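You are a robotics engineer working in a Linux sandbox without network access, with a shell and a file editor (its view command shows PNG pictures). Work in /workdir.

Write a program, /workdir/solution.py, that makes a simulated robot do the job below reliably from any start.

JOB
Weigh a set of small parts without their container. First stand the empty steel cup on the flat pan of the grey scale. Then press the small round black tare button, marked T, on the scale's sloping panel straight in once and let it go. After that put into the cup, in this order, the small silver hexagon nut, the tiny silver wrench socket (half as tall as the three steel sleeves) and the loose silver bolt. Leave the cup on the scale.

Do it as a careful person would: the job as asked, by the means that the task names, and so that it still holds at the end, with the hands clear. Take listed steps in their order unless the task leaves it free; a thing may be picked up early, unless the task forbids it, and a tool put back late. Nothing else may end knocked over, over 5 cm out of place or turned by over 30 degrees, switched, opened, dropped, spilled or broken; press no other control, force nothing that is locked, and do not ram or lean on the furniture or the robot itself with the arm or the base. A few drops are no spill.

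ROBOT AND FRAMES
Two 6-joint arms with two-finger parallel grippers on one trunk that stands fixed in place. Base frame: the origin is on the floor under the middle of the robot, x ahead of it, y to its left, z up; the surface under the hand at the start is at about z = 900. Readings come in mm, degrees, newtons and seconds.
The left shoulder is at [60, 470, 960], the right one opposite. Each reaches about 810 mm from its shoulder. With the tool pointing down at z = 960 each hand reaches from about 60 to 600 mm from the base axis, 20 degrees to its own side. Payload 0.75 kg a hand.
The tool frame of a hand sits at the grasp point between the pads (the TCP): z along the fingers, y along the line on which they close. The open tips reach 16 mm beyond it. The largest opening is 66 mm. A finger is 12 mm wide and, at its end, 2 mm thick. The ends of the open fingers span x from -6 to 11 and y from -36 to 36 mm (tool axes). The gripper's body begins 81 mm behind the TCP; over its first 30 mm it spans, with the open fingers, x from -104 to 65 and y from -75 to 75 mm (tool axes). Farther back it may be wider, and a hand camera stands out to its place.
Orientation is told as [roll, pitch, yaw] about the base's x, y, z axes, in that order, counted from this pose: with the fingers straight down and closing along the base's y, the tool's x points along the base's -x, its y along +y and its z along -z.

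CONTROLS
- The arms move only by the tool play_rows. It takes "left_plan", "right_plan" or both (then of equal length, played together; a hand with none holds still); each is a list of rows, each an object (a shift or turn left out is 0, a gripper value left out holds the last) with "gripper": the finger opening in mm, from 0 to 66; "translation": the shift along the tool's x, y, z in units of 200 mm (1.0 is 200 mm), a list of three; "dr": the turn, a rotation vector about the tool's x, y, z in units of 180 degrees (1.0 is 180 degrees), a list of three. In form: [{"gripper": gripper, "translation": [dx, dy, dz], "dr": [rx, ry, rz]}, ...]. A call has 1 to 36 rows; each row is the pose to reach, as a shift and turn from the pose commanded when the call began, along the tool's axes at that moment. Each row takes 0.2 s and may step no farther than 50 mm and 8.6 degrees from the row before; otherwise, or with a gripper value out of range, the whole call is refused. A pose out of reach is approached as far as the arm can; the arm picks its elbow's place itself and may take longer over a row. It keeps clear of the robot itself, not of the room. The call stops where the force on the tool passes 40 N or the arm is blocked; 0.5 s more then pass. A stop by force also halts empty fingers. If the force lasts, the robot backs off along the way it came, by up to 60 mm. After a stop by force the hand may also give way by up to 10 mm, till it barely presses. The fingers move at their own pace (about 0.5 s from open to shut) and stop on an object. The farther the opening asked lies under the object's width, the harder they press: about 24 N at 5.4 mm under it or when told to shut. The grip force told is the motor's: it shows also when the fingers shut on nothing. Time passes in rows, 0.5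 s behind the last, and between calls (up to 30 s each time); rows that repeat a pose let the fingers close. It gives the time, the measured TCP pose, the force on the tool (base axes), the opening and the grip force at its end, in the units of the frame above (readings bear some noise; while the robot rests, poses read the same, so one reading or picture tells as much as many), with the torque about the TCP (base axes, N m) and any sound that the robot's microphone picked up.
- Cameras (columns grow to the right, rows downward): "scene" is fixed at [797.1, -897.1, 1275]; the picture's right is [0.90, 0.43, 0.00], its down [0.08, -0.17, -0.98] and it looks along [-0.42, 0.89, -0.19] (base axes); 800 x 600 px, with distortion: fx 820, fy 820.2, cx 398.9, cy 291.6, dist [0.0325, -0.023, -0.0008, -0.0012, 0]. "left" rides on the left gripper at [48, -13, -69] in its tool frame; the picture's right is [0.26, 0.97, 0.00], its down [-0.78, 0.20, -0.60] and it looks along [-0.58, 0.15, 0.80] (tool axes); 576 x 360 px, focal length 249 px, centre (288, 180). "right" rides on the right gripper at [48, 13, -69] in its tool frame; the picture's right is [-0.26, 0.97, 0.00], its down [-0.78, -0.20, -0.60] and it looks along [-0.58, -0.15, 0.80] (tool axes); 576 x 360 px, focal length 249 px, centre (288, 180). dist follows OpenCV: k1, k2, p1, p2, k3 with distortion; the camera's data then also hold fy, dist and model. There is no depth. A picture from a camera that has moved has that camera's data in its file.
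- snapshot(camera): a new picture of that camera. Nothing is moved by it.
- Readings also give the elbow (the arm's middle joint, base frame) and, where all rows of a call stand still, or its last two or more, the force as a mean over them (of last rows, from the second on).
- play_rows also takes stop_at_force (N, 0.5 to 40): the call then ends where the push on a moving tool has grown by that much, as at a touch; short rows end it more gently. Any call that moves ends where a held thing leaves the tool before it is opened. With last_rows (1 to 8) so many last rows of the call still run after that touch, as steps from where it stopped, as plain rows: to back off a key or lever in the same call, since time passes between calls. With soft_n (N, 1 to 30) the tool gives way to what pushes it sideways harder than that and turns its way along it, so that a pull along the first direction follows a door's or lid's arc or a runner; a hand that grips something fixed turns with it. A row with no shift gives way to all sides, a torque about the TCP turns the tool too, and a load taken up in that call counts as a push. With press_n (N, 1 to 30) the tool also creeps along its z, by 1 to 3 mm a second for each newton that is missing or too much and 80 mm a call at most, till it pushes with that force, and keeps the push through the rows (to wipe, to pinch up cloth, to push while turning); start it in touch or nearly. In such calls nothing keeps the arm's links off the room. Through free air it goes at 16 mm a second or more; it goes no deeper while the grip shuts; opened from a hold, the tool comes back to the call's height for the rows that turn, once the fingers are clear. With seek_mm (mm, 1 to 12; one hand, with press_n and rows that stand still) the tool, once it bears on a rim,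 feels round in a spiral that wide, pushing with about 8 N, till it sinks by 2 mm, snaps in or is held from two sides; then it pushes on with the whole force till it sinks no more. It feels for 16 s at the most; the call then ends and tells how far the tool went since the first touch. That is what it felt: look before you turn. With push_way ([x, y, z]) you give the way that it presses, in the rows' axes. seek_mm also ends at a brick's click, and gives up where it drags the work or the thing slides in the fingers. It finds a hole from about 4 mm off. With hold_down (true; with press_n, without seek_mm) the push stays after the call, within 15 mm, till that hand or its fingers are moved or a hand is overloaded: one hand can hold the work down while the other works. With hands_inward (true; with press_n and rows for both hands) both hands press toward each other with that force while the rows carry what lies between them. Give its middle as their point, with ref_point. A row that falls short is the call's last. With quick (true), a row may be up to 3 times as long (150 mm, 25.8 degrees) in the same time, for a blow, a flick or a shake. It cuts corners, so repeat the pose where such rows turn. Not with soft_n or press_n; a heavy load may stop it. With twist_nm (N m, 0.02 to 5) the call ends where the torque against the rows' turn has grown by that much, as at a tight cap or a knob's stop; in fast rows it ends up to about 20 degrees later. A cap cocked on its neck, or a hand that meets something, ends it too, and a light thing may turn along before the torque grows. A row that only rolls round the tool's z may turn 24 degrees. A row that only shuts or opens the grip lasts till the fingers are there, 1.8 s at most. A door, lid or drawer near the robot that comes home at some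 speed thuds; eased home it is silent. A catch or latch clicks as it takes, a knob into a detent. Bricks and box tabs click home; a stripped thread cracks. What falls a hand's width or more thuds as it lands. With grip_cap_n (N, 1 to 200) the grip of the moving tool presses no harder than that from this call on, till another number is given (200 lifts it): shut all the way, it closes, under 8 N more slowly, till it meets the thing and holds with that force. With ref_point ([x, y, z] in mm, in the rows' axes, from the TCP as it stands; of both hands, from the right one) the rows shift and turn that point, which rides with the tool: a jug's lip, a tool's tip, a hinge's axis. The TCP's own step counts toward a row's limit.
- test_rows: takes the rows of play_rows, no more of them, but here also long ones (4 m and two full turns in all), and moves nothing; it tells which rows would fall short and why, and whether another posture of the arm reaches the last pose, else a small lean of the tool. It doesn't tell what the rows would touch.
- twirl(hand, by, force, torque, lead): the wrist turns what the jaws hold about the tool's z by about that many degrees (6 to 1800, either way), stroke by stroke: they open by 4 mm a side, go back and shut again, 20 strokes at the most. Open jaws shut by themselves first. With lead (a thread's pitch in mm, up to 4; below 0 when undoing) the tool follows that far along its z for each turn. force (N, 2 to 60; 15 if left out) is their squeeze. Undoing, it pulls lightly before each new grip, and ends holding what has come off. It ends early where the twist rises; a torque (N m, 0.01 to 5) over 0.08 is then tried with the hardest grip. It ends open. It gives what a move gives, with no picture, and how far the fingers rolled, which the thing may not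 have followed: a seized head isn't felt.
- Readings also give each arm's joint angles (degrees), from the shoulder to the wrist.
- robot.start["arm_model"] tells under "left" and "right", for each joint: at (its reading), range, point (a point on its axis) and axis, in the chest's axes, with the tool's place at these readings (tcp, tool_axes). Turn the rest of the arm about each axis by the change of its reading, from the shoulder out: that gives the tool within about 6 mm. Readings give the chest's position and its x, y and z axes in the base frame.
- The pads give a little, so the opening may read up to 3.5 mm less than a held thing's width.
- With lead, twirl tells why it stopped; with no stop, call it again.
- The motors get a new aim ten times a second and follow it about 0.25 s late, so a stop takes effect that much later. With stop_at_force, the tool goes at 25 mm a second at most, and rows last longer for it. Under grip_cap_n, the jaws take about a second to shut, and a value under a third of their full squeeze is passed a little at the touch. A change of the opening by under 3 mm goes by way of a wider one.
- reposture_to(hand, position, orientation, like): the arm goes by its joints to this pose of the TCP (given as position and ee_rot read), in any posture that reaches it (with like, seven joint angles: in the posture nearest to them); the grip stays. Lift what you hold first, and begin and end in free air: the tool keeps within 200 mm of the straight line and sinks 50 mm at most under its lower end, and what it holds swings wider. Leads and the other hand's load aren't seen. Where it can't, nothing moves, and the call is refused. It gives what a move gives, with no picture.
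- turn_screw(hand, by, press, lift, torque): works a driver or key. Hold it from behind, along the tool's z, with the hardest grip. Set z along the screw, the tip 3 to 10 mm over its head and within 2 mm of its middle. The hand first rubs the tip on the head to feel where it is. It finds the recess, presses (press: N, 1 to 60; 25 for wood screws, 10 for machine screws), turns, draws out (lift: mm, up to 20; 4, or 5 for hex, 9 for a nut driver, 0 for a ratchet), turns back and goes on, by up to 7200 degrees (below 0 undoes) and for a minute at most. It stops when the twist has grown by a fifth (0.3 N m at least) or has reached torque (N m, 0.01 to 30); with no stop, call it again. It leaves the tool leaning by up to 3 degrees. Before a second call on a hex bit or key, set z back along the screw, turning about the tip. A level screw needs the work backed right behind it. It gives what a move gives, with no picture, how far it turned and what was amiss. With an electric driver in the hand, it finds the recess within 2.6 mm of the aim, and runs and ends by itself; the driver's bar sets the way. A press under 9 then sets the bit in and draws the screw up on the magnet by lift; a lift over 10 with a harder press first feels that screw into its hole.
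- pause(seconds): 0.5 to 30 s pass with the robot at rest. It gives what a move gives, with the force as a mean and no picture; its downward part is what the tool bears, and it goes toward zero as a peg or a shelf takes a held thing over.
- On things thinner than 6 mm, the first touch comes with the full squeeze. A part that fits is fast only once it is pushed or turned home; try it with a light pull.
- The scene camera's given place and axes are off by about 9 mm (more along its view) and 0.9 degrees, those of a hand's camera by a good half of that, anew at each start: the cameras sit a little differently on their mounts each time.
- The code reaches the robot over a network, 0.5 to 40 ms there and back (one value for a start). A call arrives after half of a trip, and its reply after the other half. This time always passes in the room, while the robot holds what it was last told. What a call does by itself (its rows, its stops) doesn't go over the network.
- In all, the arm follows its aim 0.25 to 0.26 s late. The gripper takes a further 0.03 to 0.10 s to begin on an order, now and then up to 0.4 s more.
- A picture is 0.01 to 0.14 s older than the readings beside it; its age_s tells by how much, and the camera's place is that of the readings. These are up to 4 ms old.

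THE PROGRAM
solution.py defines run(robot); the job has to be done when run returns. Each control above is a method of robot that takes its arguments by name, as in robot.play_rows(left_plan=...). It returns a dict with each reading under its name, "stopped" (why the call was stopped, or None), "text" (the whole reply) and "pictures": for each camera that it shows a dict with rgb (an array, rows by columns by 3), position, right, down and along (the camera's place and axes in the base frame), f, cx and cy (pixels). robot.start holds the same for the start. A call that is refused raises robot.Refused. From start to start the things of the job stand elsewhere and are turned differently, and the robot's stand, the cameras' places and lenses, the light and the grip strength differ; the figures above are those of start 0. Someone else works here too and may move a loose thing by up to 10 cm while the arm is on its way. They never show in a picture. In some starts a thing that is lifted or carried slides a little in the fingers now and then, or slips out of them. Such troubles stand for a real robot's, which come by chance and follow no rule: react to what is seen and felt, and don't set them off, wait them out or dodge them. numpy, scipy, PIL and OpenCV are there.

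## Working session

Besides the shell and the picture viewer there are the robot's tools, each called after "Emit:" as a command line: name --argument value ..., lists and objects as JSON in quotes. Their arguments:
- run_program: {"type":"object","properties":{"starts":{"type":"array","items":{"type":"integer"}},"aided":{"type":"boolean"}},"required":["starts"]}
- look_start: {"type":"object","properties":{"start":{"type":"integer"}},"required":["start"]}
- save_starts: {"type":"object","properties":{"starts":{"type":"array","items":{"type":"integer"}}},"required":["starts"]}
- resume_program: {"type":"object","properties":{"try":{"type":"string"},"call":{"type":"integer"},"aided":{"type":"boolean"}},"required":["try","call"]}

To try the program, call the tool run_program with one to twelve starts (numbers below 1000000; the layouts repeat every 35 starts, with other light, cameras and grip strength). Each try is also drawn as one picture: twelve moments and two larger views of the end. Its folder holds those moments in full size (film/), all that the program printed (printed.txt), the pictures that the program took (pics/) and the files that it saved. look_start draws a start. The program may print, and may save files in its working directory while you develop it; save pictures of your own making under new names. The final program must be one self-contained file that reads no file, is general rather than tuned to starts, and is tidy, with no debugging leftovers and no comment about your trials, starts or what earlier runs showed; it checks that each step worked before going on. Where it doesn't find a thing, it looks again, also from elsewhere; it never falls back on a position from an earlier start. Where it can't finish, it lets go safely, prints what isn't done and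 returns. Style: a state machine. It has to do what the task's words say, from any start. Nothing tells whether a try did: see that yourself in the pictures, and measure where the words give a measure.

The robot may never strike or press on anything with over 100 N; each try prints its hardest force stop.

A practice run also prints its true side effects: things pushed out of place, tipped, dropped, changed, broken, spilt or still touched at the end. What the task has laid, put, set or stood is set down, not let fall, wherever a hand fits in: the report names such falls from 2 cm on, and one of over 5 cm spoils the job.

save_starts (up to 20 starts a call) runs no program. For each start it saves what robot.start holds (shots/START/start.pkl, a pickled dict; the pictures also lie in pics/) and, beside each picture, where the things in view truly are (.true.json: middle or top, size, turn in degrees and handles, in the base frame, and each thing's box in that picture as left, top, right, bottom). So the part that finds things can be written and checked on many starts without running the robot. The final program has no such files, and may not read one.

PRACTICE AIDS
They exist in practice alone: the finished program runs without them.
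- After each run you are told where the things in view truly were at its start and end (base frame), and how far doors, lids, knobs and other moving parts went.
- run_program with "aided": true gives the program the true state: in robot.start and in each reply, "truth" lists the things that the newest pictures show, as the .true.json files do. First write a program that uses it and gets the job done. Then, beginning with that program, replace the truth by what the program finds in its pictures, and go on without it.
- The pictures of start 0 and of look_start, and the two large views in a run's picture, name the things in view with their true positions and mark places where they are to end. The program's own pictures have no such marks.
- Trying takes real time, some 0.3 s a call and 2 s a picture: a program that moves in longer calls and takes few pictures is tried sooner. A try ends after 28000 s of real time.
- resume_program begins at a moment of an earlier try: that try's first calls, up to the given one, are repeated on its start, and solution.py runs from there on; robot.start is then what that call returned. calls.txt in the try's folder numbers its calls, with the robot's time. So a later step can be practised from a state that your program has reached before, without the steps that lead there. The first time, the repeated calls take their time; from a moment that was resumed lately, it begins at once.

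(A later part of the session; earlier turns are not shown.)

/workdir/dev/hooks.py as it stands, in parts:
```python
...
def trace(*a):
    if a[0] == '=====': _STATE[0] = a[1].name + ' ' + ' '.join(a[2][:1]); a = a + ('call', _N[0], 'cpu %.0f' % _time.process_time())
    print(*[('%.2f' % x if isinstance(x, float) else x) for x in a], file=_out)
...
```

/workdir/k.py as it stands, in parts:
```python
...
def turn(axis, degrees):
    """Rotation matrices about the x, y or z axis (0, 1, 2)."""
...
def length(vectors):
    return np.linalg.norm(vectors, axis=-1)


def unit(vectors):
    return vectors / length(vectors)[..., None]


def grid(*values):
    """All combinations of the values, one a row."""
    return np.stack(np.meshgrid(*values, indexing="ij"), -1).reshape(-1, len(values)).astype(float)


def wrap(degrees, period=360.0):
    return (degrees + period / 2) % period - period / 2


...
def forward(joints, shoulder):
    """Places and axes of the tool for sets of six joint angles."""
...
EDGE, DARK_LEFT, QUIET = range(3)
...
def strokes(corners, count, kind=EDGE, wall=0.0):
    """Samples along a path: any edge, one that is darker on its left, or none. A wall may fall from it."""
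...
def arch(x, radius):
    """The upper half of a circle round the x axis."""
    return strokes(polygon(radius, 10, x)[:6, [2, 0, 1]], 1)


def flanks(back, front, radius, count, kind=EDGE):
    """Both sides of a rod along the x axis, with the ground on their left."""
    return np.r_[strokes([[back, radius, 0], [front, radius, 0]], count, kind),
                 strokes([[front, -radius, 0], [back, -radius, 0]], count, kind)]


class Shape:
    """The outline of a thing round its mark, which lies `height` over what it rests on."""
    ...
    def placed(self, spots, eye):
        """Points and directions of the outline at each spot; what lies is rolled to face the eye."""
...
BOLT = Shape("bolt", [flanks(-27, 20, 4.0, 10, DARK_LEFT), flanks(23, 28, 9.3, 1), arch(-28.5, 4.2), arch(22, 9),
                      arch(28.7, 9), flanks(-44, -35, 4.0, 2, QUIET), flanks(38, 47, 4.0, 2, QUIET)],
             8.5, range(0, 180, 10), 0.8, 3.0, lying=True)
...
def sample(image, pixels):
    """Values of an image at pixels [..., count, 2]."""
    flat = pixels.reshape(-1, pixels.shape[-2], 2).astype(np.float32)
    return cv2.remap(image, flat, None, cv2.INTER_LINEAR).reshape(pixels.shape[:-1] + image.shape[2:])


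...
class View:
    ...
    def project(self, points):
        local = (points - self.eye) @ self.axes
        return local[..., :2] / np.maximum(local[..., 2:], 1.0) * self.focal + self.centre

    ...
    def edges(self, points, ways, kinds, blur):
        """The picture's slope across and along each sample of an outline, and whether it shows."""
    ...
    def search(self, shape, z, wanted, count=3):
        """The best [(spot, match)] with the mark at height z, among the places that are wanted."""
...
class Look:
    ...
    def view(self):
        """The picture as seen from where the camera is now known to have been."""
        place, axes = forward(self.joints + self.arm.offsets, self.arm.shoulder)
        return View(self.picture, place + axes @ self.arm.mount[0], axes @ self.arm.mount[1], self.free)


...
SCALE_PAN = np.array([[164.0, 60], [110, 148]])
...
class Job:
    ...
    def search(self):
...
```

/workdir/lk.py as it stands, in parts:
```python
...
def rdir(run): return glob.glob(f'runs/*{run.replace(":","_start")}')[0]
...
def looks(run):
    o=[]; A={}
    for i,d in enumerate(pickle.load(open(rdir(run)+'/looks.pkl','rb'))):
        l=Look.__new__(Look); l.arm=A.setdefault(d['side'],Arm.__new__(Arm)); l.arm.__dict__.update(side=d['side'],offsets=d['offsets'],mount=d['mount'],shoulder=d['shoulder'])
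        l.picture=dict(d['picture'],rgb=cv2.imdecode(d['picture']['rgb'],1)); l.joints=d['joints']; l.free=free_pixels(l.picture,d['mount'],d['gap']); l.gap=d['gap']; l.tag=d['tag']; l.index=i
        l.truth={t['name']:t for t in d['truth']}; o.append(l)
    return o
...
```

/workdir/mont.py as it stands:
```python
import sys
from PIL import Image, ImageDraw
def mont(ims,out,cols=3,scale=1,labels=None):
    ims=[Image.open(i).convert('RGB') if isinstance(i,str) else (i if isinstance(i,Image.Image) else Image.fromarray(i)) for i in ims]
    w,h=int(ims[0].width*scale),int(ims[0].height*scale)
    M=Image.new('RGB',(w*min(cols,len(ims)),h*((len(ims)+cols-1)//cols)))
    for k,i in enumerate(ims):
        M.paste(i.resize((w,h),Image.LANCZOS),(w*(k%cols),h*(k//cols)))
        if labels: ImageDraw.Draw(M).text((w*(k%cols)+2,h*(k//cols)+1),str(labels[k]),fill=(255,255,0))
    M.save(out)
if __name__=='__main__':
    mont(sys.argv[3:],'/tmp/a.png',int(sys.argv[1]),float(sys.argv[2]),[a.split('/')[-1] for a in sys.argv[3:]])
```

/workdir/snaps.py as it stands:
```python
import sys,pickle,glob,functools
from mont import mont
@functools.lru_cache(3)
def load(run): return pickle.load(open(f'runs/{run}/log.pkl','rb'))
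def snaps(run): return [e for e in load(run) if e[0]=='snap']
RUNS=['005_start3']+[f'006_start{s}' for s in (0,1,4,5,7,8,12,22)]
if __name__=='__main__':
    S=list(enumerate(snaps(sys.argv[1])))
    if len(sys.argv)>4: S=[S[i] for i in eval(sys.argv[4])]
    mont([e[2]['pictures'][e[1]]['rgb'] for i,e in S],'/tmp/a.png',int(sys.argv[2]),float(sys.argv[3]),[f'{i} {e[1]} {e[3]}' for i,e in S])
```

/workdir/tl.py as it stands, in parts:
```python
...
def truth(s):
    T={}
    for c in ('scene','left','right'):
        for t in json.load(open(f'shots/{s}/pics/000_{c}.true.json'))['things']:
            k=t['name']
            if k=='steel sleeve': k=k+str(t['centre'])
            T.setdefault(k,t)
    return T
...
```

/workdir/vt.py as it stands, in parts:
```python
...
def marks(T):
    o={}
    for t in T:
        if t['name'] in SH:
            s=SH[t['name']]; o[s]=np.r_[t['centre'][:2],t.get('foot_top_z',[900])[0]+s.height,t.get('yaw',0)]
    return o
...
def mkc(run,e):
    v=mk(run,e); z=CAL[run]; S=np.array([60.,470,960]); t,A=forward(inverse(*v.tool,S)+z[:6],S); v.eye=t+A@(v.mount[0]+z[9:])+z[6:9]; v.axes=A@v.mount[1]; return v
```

```bash
cd /workdir; cat > tr.sh <<'E'
#!/bin/bash
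# tr.sh run:start [pattern]
d=$(ls -d runs/*${1/:/_start}); grep -E "${2:-=====|TRUE|stopped|groups|^fit|plans|scale|Error|Setback}" $d/trace.txt | sed -e 's/\.0\b//g' -e 's/  */ /g' -e "s/State\.//" -e "s/'//g" | cut -c1-${3:-170}
E
chmod +x tr.sh; ./tr.sh 8:22 | tail -22; echo; ./tr.sh 8:8 | tail -36; for s in 0 4; do ./tr.sh 8:$s '=====|scale|release' | cut -c1-110 | awk '/=====/{printf "%s ",$2;next}{print}'; done
```

```text
fit cup was [518.8 197. 950. 0. ] [1.1 1. 0. 0. ] 0.93 [1.1 1. 0. 0. ] 0.93 true [516, 190, 925]
fit cup was [519. 197.5 950. 0. ] [-0.5 0.3 0. 0. ] 0.78 [-0.5 0.4 0. 0. ] 0.77 true [516, 190, 925]
===== GRASP [cup, nut, socket, bolt] call 37 cpu 61
 look 15 TRUE cup [512, 191, 965] y-11 t1 
===== STAND_CUP [cup, nut, socket, bolt] call 45 cpu 61
 look 16 TRUE cup [523, 444, 1062] y-71 t1 
 look 17 TRUE cup [521, 440, 1030] y-71 t0 
fit cup was [ 523.5 450.4 1055. -60. ] [-2.7 -1.1 0. 60. ] 0.87 [-1.6 -2.3 0. 60. ] 0.85 true [521, 440, 1030]
===== TARE [nut, socket, bolt] call 56 cpu 62
fit button was [395.5 395.8 966. -0.3] [0.1 0.5 0. 0.8] 0.70 true [396, 390, 964]
fit button was [395.5 396.1 966. 0.5] [0.2 0.4 0. 0.7] 0.74 true [396, 390, 964]
 look 22 TRUE button [397, 390, 963] yNone tNone 2
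===== APPROACH [nut, socket, bolt] call 73 cpu 62
plans 51.81 [506.8 265.3 918. -6.2 24.2 88. ] inf None
fit nut was [506.4 267.5 908. 3.5] [0.5 0.2 0. 2.3] 0.94 [ 0.8 -12.2 0. -5.6] 0.18 true [505, 260, 904]
fit nut was [506.8 267.4 908. 5.8] [ 0.4 -0.1 0. -2.3] 0.87 true [505, 260, 904]
===== GRASP [nut, socket, bolt] call 85 cpu 62
 look 26 TRUE nut [500, 244, 943] y2 t3 
===== FILL [nut, socket, bolt] call 90 cpu 62
 91 l 33 [ 486.9 451.2 1149. 20. 0. 0. ] err [ -5.5 -187.7 -84.5 -26.9 30.3 90.3] F [ 6. -5. 7.] gap 0.00 stopped in row 8 (left hand): the held thing left the tool; the 
 raise Setback(f"the {self.side} arm was stopped: {reply[stopped]}")
<run_path>.Setback: the left arm was stopped: stopped in row 8 (left hand): the held thing left the tool; the commanded pose is now the measured one

fit cup was [ 477.8 292.8 1055. 0. ] [0. 0. 0. 0.] 0.74 [ 1.8 -0.5 0. 0. ] 0.67 true [479, 296, 1030]
 look 35 TRUE cup [480, 296, 1030] y22 t0 nut [476, 294, 1013] y-173 t2 socket [487, 292, 1032] y-113 t9 
 look 36 TRUE cup [479, 295, 1030] y21 t0 nut [465, 295, 1013] y161 t0 socket [487, 287, 1018] y-125 t87 
fit cup was [ 477.8 292.9 1055. 0. ] [-0.2 -0.6 0. 0. ] 0.76 [ 1.9 -0.7 0. 0. ] 0.73 true [479, 295, 1030]
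===== APPROACH [bolt] call 141 cpu 63
plans inf None 0.00 [ 432.9 -183.5 916.5 -0. 0. -49.3]
fit bolt was [ 429.9 -182.9 908.5 348.2] [1.1 0.2 0. 1.1] 0.77 [ -5.8 1.3 0. -180.7] 0.55 true [431, -181, 909]
fit bolt was [ 430.5 -182.7 908.5 349.3] [ 0.7 -0.1 0. 0.4] 0.76 [ -5.8 1.1 0. -181.6] 0.62 true [431, -181, 909]
===== GRASP [bolt] call 150 cpu 64
 look 40 TRUE bolt [426, -179, 909] y155 t0 
===== APPROACH [bolt] call 157 cpu 64
plans inf None 0.00 [ 433.7 -183.2 916.5 -0. 0. -47.8]
fit bolt was [ 430.8 -182.7 908.5 349.7] [ -4.9 2.3 0. -13.3] 0.77 [ -4.9 2.3 0. -13.3] 0.77 true [426, -179, 909]
===== APPROACH [bolt] call 160 cpu 64
plans inf None 0.00 [ 428.7 -181.6 916.5 -0. 0. -61.6]
fit bolt was [ 425.9 -180.4 908.5 336.4] [-0.2 -0. 0. -0.5] 0.76 [-6.3 2.7 0. -1.2] 0.54 true [426, -179, 909]
fit bolt was [ 425.8 -180.4 908.5 335.9] [0.2 0.3 0. 1.1] 0.76 [ -5.8 2.9 0. -179.8] 0.58 true [426, -179, 909]
===== GRASP [bolt] call 168 cpu 65
 look 44 TRUE bolt [426, -179, 948] y156 t3 
===== RELAY [bolt] call 174 cpu 65
 look 45 TRUE bolt [336, -7, 940] y-61 t7 
 look 46 TRUE bolt [338, -7, 909] y-61 t5 
 look 47 TRUE bolt [339, -7, 909] y-61 t0 
fit bolt was [340. -10. 908.5 120.3] [0.8 1.7 0. 2.6] 0.58 [ 3.4 -4.5 0. 178.2] 0.52 true [339, -7, 909]
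===== APPROACH [bolt] call 183 cpu 65
plans 0.18 [342.1 -10.4 916.6 3. 0.1 2.4] 0.00 [339.1 -5.8 916.5 -0. 0. 63.9]
fit bolt was [340.8 -8.3 908.5 122.8] [ -1. -3.6 0. 175.9] 0.41 [-4.8 2.6 0. -5. ] 0.35 true [339, -7, 909]
===== SEARCH [bolt] call 189 cpu 65
groups bolt true [339, -7, 909]
groups bolt true [339, -7, 909]
groups bolt 0.16 [338.7 -10.4 908.5 116.6] 51:0.56 | 0.01 [760.1 97.8 908.5 177.1] 51:0.41 | true [339, -7, 909]
groups bolt 0.16 [338.7 -10.4 908.5 116.6] 51:0.56 | 0.01 [760.1 97.8 908.5 177.1] 51:0.41 | true [339, -7, 909]
groups bolt 0.16 [338.7 -10.4 908.5 116.6] 51:0.56 | 0.01 [760.1 97.8 908.5 177.1] 51:0.41 | true [339, -7, 909]
groups bolt 0.23 [340.4 -10.5 908.5 124.9] 54:0.57,51:0.56 | 0.01 [760.1 97.8 908.5 177.1] 51:0.41 | true [339, -7, 909]
groups bolt 0.23 [340.4 -10.5 908.5 124.9] 54:0.57,51:0.56 | 0.01 [760.1 97.8 908.5 177.1] 51:0.41 | true [339, -7, 909]
===== WITHDRAW [bolt] call 204 cpu 82
SURVEY scale [345.7 237.6 966. -3. ] [345.7 237.6 966. 1. ]
APPROACH GRASP STAND_CUP TARE APPROACH GRASP FILL release [ 474.8 291. 1041.9 0. 0. 0. ] room 4.38 part [ -0.8 -0.6 -29.1] [-0.1 0.1 1. ]
APPROACH GRASP FILL release [ 487. 285. 1045.7 25. 0. 0. ] room 3.73 part [ 12.4 -5.1 -23. ] [-0. -0.1 1. ]
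APPROACH GRASP RELAY APPROACH GRASP FILL release [ 479.3 289.6 1039.8 0. 0. 0. ] room -0.05 part [ 7.1 -0.1 -21.4] [-0.1 -0. 1. ]
WITHDRAW SURVEY scale [393.5 290.7 966. -3.4] [393.5 290.7 966. -0.4]
APPROACH GRASP STAND_CUP TARE APPROACH APPROACH APPROACH GRASP FILL release [ 522.5 341.4 1041.3 5. 0. 30. ] room 3.62 part [ 0.3 -1. -29.1] [-0.1 0.1 1. ]
APPROACH GRASP FILL release [ 529.9 343.8 1044.1 15. 10. 0. ] room 3.48 part [ 9.9 5. -22.9] [ 0.1 -0.1 1. ]
APPROACH GRASP RELAY APPROACH GRASP FILL release [ 520. 344.1 1045.5 25. 0. 0. ] room 0.31 part [ 6.8 1.1 -18.3] [ 0.4 -0. 0.9]
WITHDRAW 
```

```bash
cd /workdir && cat > t8.py <<'E'
from lk import *
np.set_printoptions(precision=2)
M=pickle.load(open(rdir(sys.argv[1])+'/moves.pkl','rb'))
for m in M:
    if int(sys.argv[2])<=m['n']<=int(sys.argv[3]):
        q=np.array(m['reply'][m['side']+'_joint angles'])[[0,1,3,4,5,6]]
        print(m['n'],m['rows'],'q',m['wanted'][1:3].round(1),'slack',m['slack'][[1,2,4]].round(1),'aim-meas',(m['aim']-m['joints'])[[1,2,4]],'rd',(m['aim']-q+[0,90,0,0,0,0])[[1,2,4]],'trim',m['trim'][:4].round(1),'ez %.1f'%m['err'][2],np.round(m['reply'][m['side']+'_ft_force']))
E
python3 t8.py 8:4 31 62
```

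```text
32 36 q [-44.1  37.7] slack [ 1.  1. -1.] aim-meas [ 0.51  0.58 -0.53] rd [ 11.79 -10.7   -0.45] trim [0. 0. 0. 0.] ez 4.4 [ 2. -2.  7.]
33 2 q [-43.   38.7] slack [ 1.  1. -1.] aim-meas [ 0.43  0.48 -0.5 ] rd [ 11.7  -10.87  -0.38] trim [0. 0. 0. 0.] ez 3.1 [-0.  0.  5.]
37 5 q [-37.1  35.8] slack [ 1. -1. -1.] aim-meas [ 0.09  0.17 -0.64] rd [ 11.38 -11.12  -0.61] trim [0. 0. 0. 0.] ez 3.3 [-18.  21.  -5.]
38 1 q [-37.1  35.8] slack [-1.  1. -1.] aim-meas [-2.45  0.73 -0.49] rd [  8.91 -10.64  -0.35] trim [-0.8  0.  -2.3  0.2] ez -4.8 [ 23. -25.   3.]
39 1 q [-37.1  35.8] slack [-1.  1. -1.] aim-meas [-2.38  0.32 -0.26] rd [  8.87 -10.85  -0.23] trim [-0.1  0.5  1.   0.6] ez -3.0 [ 21. -24.   4.]
40 1 q [-37.1  35.8] slack [-1.  1. -1.] aim-meas [-2.33  0.1  -0.22] rd [  8.95 -11.16  -0.16] trim [0.9 0.9 3.1 0.8] ez -1.9 [ 15. -17.   0.]
41 1 q [-37.1  35.8] slack [-1.  1. -1.] aim-meas [-2.25 -0.16 -0.14] rd [  8.89 -11.24  -0.25] trim [0.8 0.1 4.4 1. ] ez -1.4 [ 4. -6. -6.]
42 1 q [-37.1  35.8] slack [-1.  1. -1.] aim-meas [-2.41  0.14 -0.48] rd [  8.88 -11.24  -0.32] trim [ 0.3 -0.9  5.4  1.2] ez -0.8 [ 1. -0. -8.]
44 5 q [-32.8  32.4] slack [ 1. -1. -1.] aim-meas [ 0.35 -0.2  -0.4 ] rd [ 11.61 -11.45  -0.39] trim [ 0.3 -0.9  5.4  1.2] ez 9.9 [-20.  22.  -5.]
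45 1 q [-32.8  32.4] slack [ 1.  1. -1.] aim-meas [ 0.15  0.54 -0.17] rd [ 11.38 -10.77  -0.07] trim [ 0.1 -0.1  1.2  1.1] ez 2.7 [ 1. -1.  3.]
46 1 q [-32.8  32.4] slack [ 1.  1. -1.] aim-meas [ 0.1   0.87 -0.45] rd [ 11.34 -10.36  -0.35] trim [-0.2  0.1 -0.7  1. ] ez 2.0 [ 3. -4.  6.]
47 1 q [-32.8  32.4] slack [ 1.  1. -1.] aim-meas [ 0.12  0.37 -0.13] rd [ 11.33 -10.8   -0.15] trim [-0.3  0.3 -2.1  0.9] ez -2.1 [ 5. -5.  7.]
48 1 q [-32.8  32.4] slack [ 1. -1.  1.] aim-meas [-0.08  0.61 -0.83] rd [ 11.15 -10.7   -0.74] trim [ 0.   0.1 -0.6  0.9] ez 3.2 [-20.  24.  -5.]
49 1 q [-32.8  32.4] slack [-1.  1. -1.] aim-meas [-2.37  1.02 -0.63] rd [  8.91 -10.39  -0.51] trim [ 0.8  0.5 -2.8  1. ] ez -2.3 [ 21. -25.   3.]
50 4 q [-31.5  31.3] slack [ 1. -1. -1.] aim-meas [-0.    0.38 -0.72] rd [ 11.27 -10.9   -0.67] trim [ 0.8  0.5 -2.8  1. ] ez 1.1 [-19.  23.  -3.]
52 8 q [-36.9  34.1] slack [-1.  1.  1.] aim-meas [-2.48  0.31  0.12] rd [  8.81 -11.07   0.22] trim [ 0.8  0.5 -2.8  1. ] ez -8.1 [ 22. -26.   3.]
54 25 q [-79.8  80.9] slack [-0.8  1.  -1. ] aim-meas [-1.61  0.39 -0.49] rd [  9.71 -10.96  -0.33] trim [ 0.8  0.5 -2.8  1. ] ez -3.6 [16. -6.  4.]
55 1 q [-79.8  80.9] slack [-1. -1.  1.] aim-meas [-1.76 -0.51 -0.25] rd [  9.57 -11.87  -0.14] trim [-0.4 -0.9 -0.2  1. ] ez -1.1 [ 3.  0. -8.]
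57 11 q [-77.1  83.9] slack [ 1.  1. -1.] aim-meas [0.6  0.56 0.03] rd [ 11.83 -10.61   0.  ] trim [-0.4 -0.9 -0.2  1. ] ez 2.8 [ 8. -4. 15.]
60 10 q [-84.5  78.6] slack [-1. -1.  1.] aim-meas [-1.33 -0.78  0.27] rd [  9.91 -12.06   0.31] trim [-0.4 -0.9 -0.2  1. ] ez 0.6 [ 1. -2. -9.]
```

```bash
cd /workdir && cat > t9.py <<'E'
from lk import *
np.set_printoptions(precision=2)
for run in sys.argv[1:]:
    M=[m for m in pickle.load(open(rdir(run)+'/moves.pkl','rb')) if m['side']=='left' and m['rows']>3 and not m['reply']['stopped']]
    S=np.array([60,470,960.]); X=[];Y=[]
    for m in M:
        q=m['wanted']; p=forward(q,S)[0]; J=np.array([forward(q+np.eye(6)[j]*.01,S)[0]-p for j in range(6)])[:,2]/.01; r=length(p[:2]-S[:2]); s=m['slack']
        X.append([1,(r-450)/100,-J[1]*s[1],-J[1]*s[1]*(r-450)/100,-J[2]*s[2]]); Y.append(m['err'][2]-m['trim'][2])
    X,Y=np.array(X),np.array(Y); c=least_squares(lambda c:X@c-Y,np.zeros(5),loss='soft_l1').x; print(run,len(Y),c,'raw',Y.std().round(2),'res',np.percentile(np.abs(X@c-Y),[50,90,100]))
E
python3 t9.py 8:0 8:4 8:8 8:22; ./tr.sh 8:8 . | sed -n '/call 150/,/call 157/p'; python3 lk.py 8:8 3 .9 "[39,40,47,48,49,50,51,52,54]"
```

```text
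8:0 64 [0.28 0.05 0.   0.19 0.02] raw 2.56 res [1.26 3.38 6.26]
8:4 65 [0.1  0.29 0.01 0.2  0.05] raw 2.39 res [0.79 2.31 3.88]
8:8 62 [ 1.28  0.57 -0.04  0.15  0.03] raw 2.28 res [1.03 2.77 3.85]
8:22 29 [-0.71  0.1  -0.01  0.22  0.01] raw 1.85 res [0.67 2.42 3.82]
===== GRASP [bolt] call 150 cpu 64
 151 r 5 [ 433.7 -183.2 924.5 -0. 0. -47.8] err [-0.8 -1. 0.1 -0.5 0. -0. ] F [4. 2. 7.] gap 28.00 
 152 r 1 [ 433.7 -183.2 924.5 0. 0. -47.8] err [-0.7 -0.5 -0.3 -0.3 0. -0. ] F [5. 3. 2.] gap 28.00 
 153 r 3 [ 433.7 -183.2 916.5 -0. 0. -47.8] err [-1.2 0.1 -0.8 -0.3 0.2 -0.1] F [0. 0. 4.] gap 28.00 
grip 0 -> 8.40 33.40 err [-1.2 0. -1. -0.3 0.2 -0.1] 
middle [1.8 0.2 7. ]
 155 r 7 [ 433.7 -183.2 958.5 -0. 0. -47.8] err [-0.4 0.3 -0.8 -0.5 0.1 -0. ] F [ -1. -1. -10.] gap 0.00 
 look 40 TRUE bolt [426, -179, 909] y155 t0 
grip 28.00 -> 28.00 0.10 err [-0.4 0.4 -0.1 -0.5 0. -0. ] 
===== APPROACH [bolt] call 157 cpu 64
```

View /tmp/a.png

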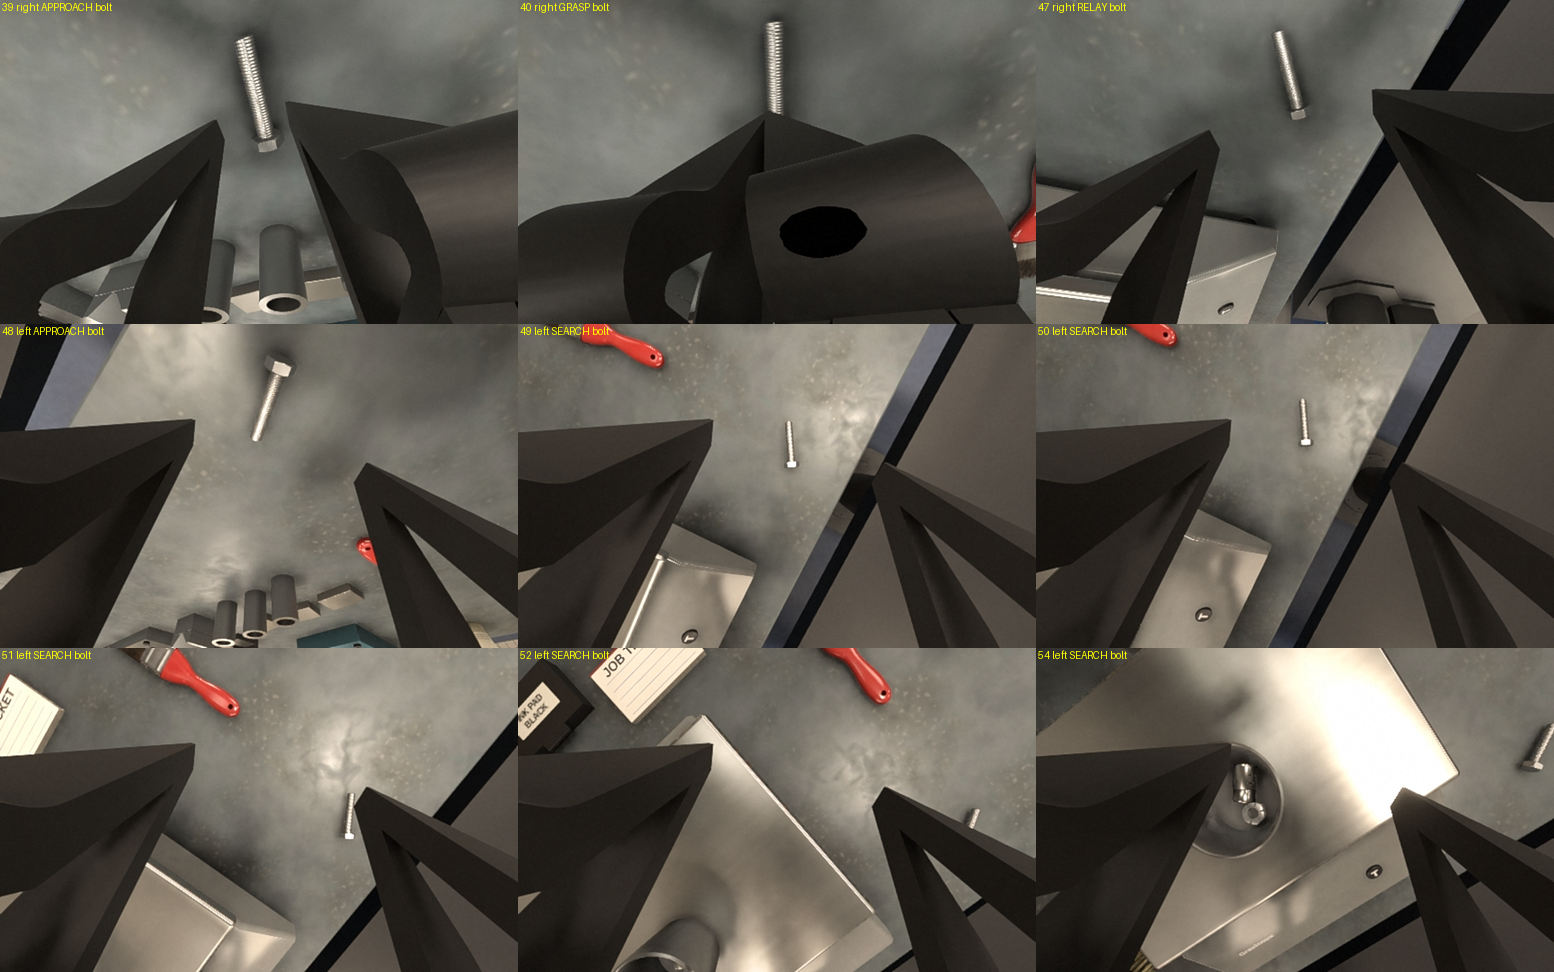

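```bash
cd /workdir && cat > t10.py <<'E'
from lk import *
import vt,multiprocessing as mp
cv2.setNumThreads(1)
D=[]
for run in ['7:2','8:0','8:4','8:8','8:22']:
    for l in looks(run):
        t=l.truth.get('bolt')
        if t and t['centre'][2]<912: D.append((run,l.index,l.view(),np.r_[t['centre'][:2],908.5,t['yaw']+180]))
for run in vt.RUNS:
    for i,e in enumerate(vt.snaps(run)):
        m=vt.marks(e[2]['truth']).get(BOLT)
        if m is not None and e[1]=='left' and e[4]>60: D.append((run,i,vt.mkc(run,e),m+[0,0,0,180]))
D=[d for d in D if d[2].edges(*BOLT.placed(d[3][None],d[2].eye),BOLT.kinds,1)[2].mean()>.97 and unit(d[2].eye-d[3][:3])[2]>.6]
print(len(D))
def mkb(w,blur,n=10,stride=3.0,extra=[]): return Shape("bolt",[flanks(-27,20,w,n,DARK_LEFT),flanks(23,28,9.3,1),arch(-28.5,w+.3),arch(22,9),arch(28.7,9),flanks(-44,-35,w,2,QUIET),flanks(38,47,w,2,QUIET)]+extra,8.5,range(0,180,10),blur,stride,lying=True)
def mk2(w,blur,n=8,h=8,hk=DARK_LEFT):
    tip=strokes([[-28.6,-2.6,4],[-28.6,2.6,4]],4,DARK_LEFT); top=strokes([[28.7,5,h],[28.7,-5,h]],4,hk); neck=strokes([[22.2,-8,6],[22.2,-4,h]],2); neck2=strokes([[22.2,4,h],[22.2,8,6]],2)
    return Shape("bolt",[flanks(-26,18,w,n,DARK_LEFT),tip,top,neck,neck2,flanks(-44,-35,w,2,QUIET),flanks(38,47,w,2,QUIET)],8.5,range(0,180,10),blur,3.0,lying=True)
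V={'old':BOLT,'3.5/1.3':mkb(3.5,1.3),'3.2/1.3':mkb(3.2,1.3),'B3.4/1.2':mk2(3.4,1.2),'B3.4/1.5':mk2(3.4,1.5),'B3.1/1.2':mk2(3.1,1.2),'Be':mk2(3.4,1.2,hk=EDGE)}
def work(k):
    s=V[k]; R=[]
    for run,i,v,m in D:
        f=v.search(s,m[2],lambda p:length(p-m[:3])<18)
        if not f: R.append([0,9,9,0]); continue
        sp,sc=f[0]; R.append([sc,*((sp-m)[:3]@turn(2,m[3]))[:2],wrap(sp[3]-m[3])])
    R=np.array(R)
    for run in set(d[0] for d in D):
        j=[d[0]==run for d in D]; R[j,1:3]-=np.median(R[j,1:3],0)*(':' in run)
    return '%-9s match %s flips %d axial %s (mean %.1f) side %s yaw %s'%(k,np.percentile(R[:,0],[0,3,10,50]).round(2).tolist(),(np.abs(R[:,3])>90).sum(),np.percentile(np.abs(R[:,1]),[50,90,100]),R[:,1].mean(),np.percentile(np.abs(R[:,2]),[50,90,100]),np.percentile(np.abs(wrap(R[:,3],180)),[50,90,100]))
for r in mp.Pool(2).map(work,V): print(r)
E
python3 t10.py
cat > t11.py <<'E'
from lk import *
o=[]
L=looks('7:2')
for i in (4,5,8,9,12,18):
    v=L[i].view(); P=grid(np.arange(680,280,-1.),np.arange(600,200,-1.),[1003]); I=sample(v.rgb,v.project(P).reshape(400,400,2)).copy()
    for p in strokes(np.c_[SCALE_PAN[0]+[346,341]+SCALE_PAN[1]*[[1,1],[-1,1],[-1,-1],[1,-1],[1,1]],[0]*5],30): I[int(680-p[0]),int(600-p[1])]=(255,0,0)
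    o.append(I)
for i in (19,23):
    v=L[i].view(); P=grid([640],np.arange(1375,1175,-.5),np.arange(500,300,-.5))[:,[0,2,1]]; o.append(sample(v.rgb,v.project(P).reshape(400,400,2)))
mont(o,'/tmp/a.png',4,1)
E
python3 t11.py
```

```text
59
old       match [0.17, 0.23, 0.28, 0.68] flips 6 axial [0.7 3.6 9.9] (mean -0.4) side [0.6 2.4 7.2] yaw [1.4 3.8 5.4]
3.5/1.3   match [0.55, 0.58, 0.61, 0.7] flips 4 axial [0.8 3.5 9.9] (mean -0.0) side [0.5 2.  7.6] yaw [1.1 3.3 5.6]
3.2/1.3   match [0.55, 0.58, 0.61, 0.7] flips 5 axial [0.7 3.7 9.8] (mean -0.1) side [0.6 2.1 7.7] yaw [1.1 2.7 4.7]
B3.4/1.2  match [0.61, 0.65, 0.69, 0.8] flips 1 axial [0.7 2.4 8.5] (mean -0.2) side [0.5 2.2 7.3] yaw [1.1 2.2 6.3]
B3.4/1.5  match [0.62, 0.64, 0.67, 0.76] flips 2 axial [0.8 2.4 8.4] (mean -0.3) side [0.5 2.2 7.4] yaw [1.1 2.4 6. ]
B3.1/1.2  match [0.59, 0.65, 0.69, 0.79] flips 2 axial [0.6 2.6 8.4] (mean -0.3) side [0.6 2.1 7.4] yaw [1.  2.2 6.2]
Be        match [0.62, 0.67, 0.69, 0.81] flips 2 axial [0.7 2.2 9.4] (mean -0.2) side [0.5 2.3 7.3] yaw [1.1 2.3 6.3]
```

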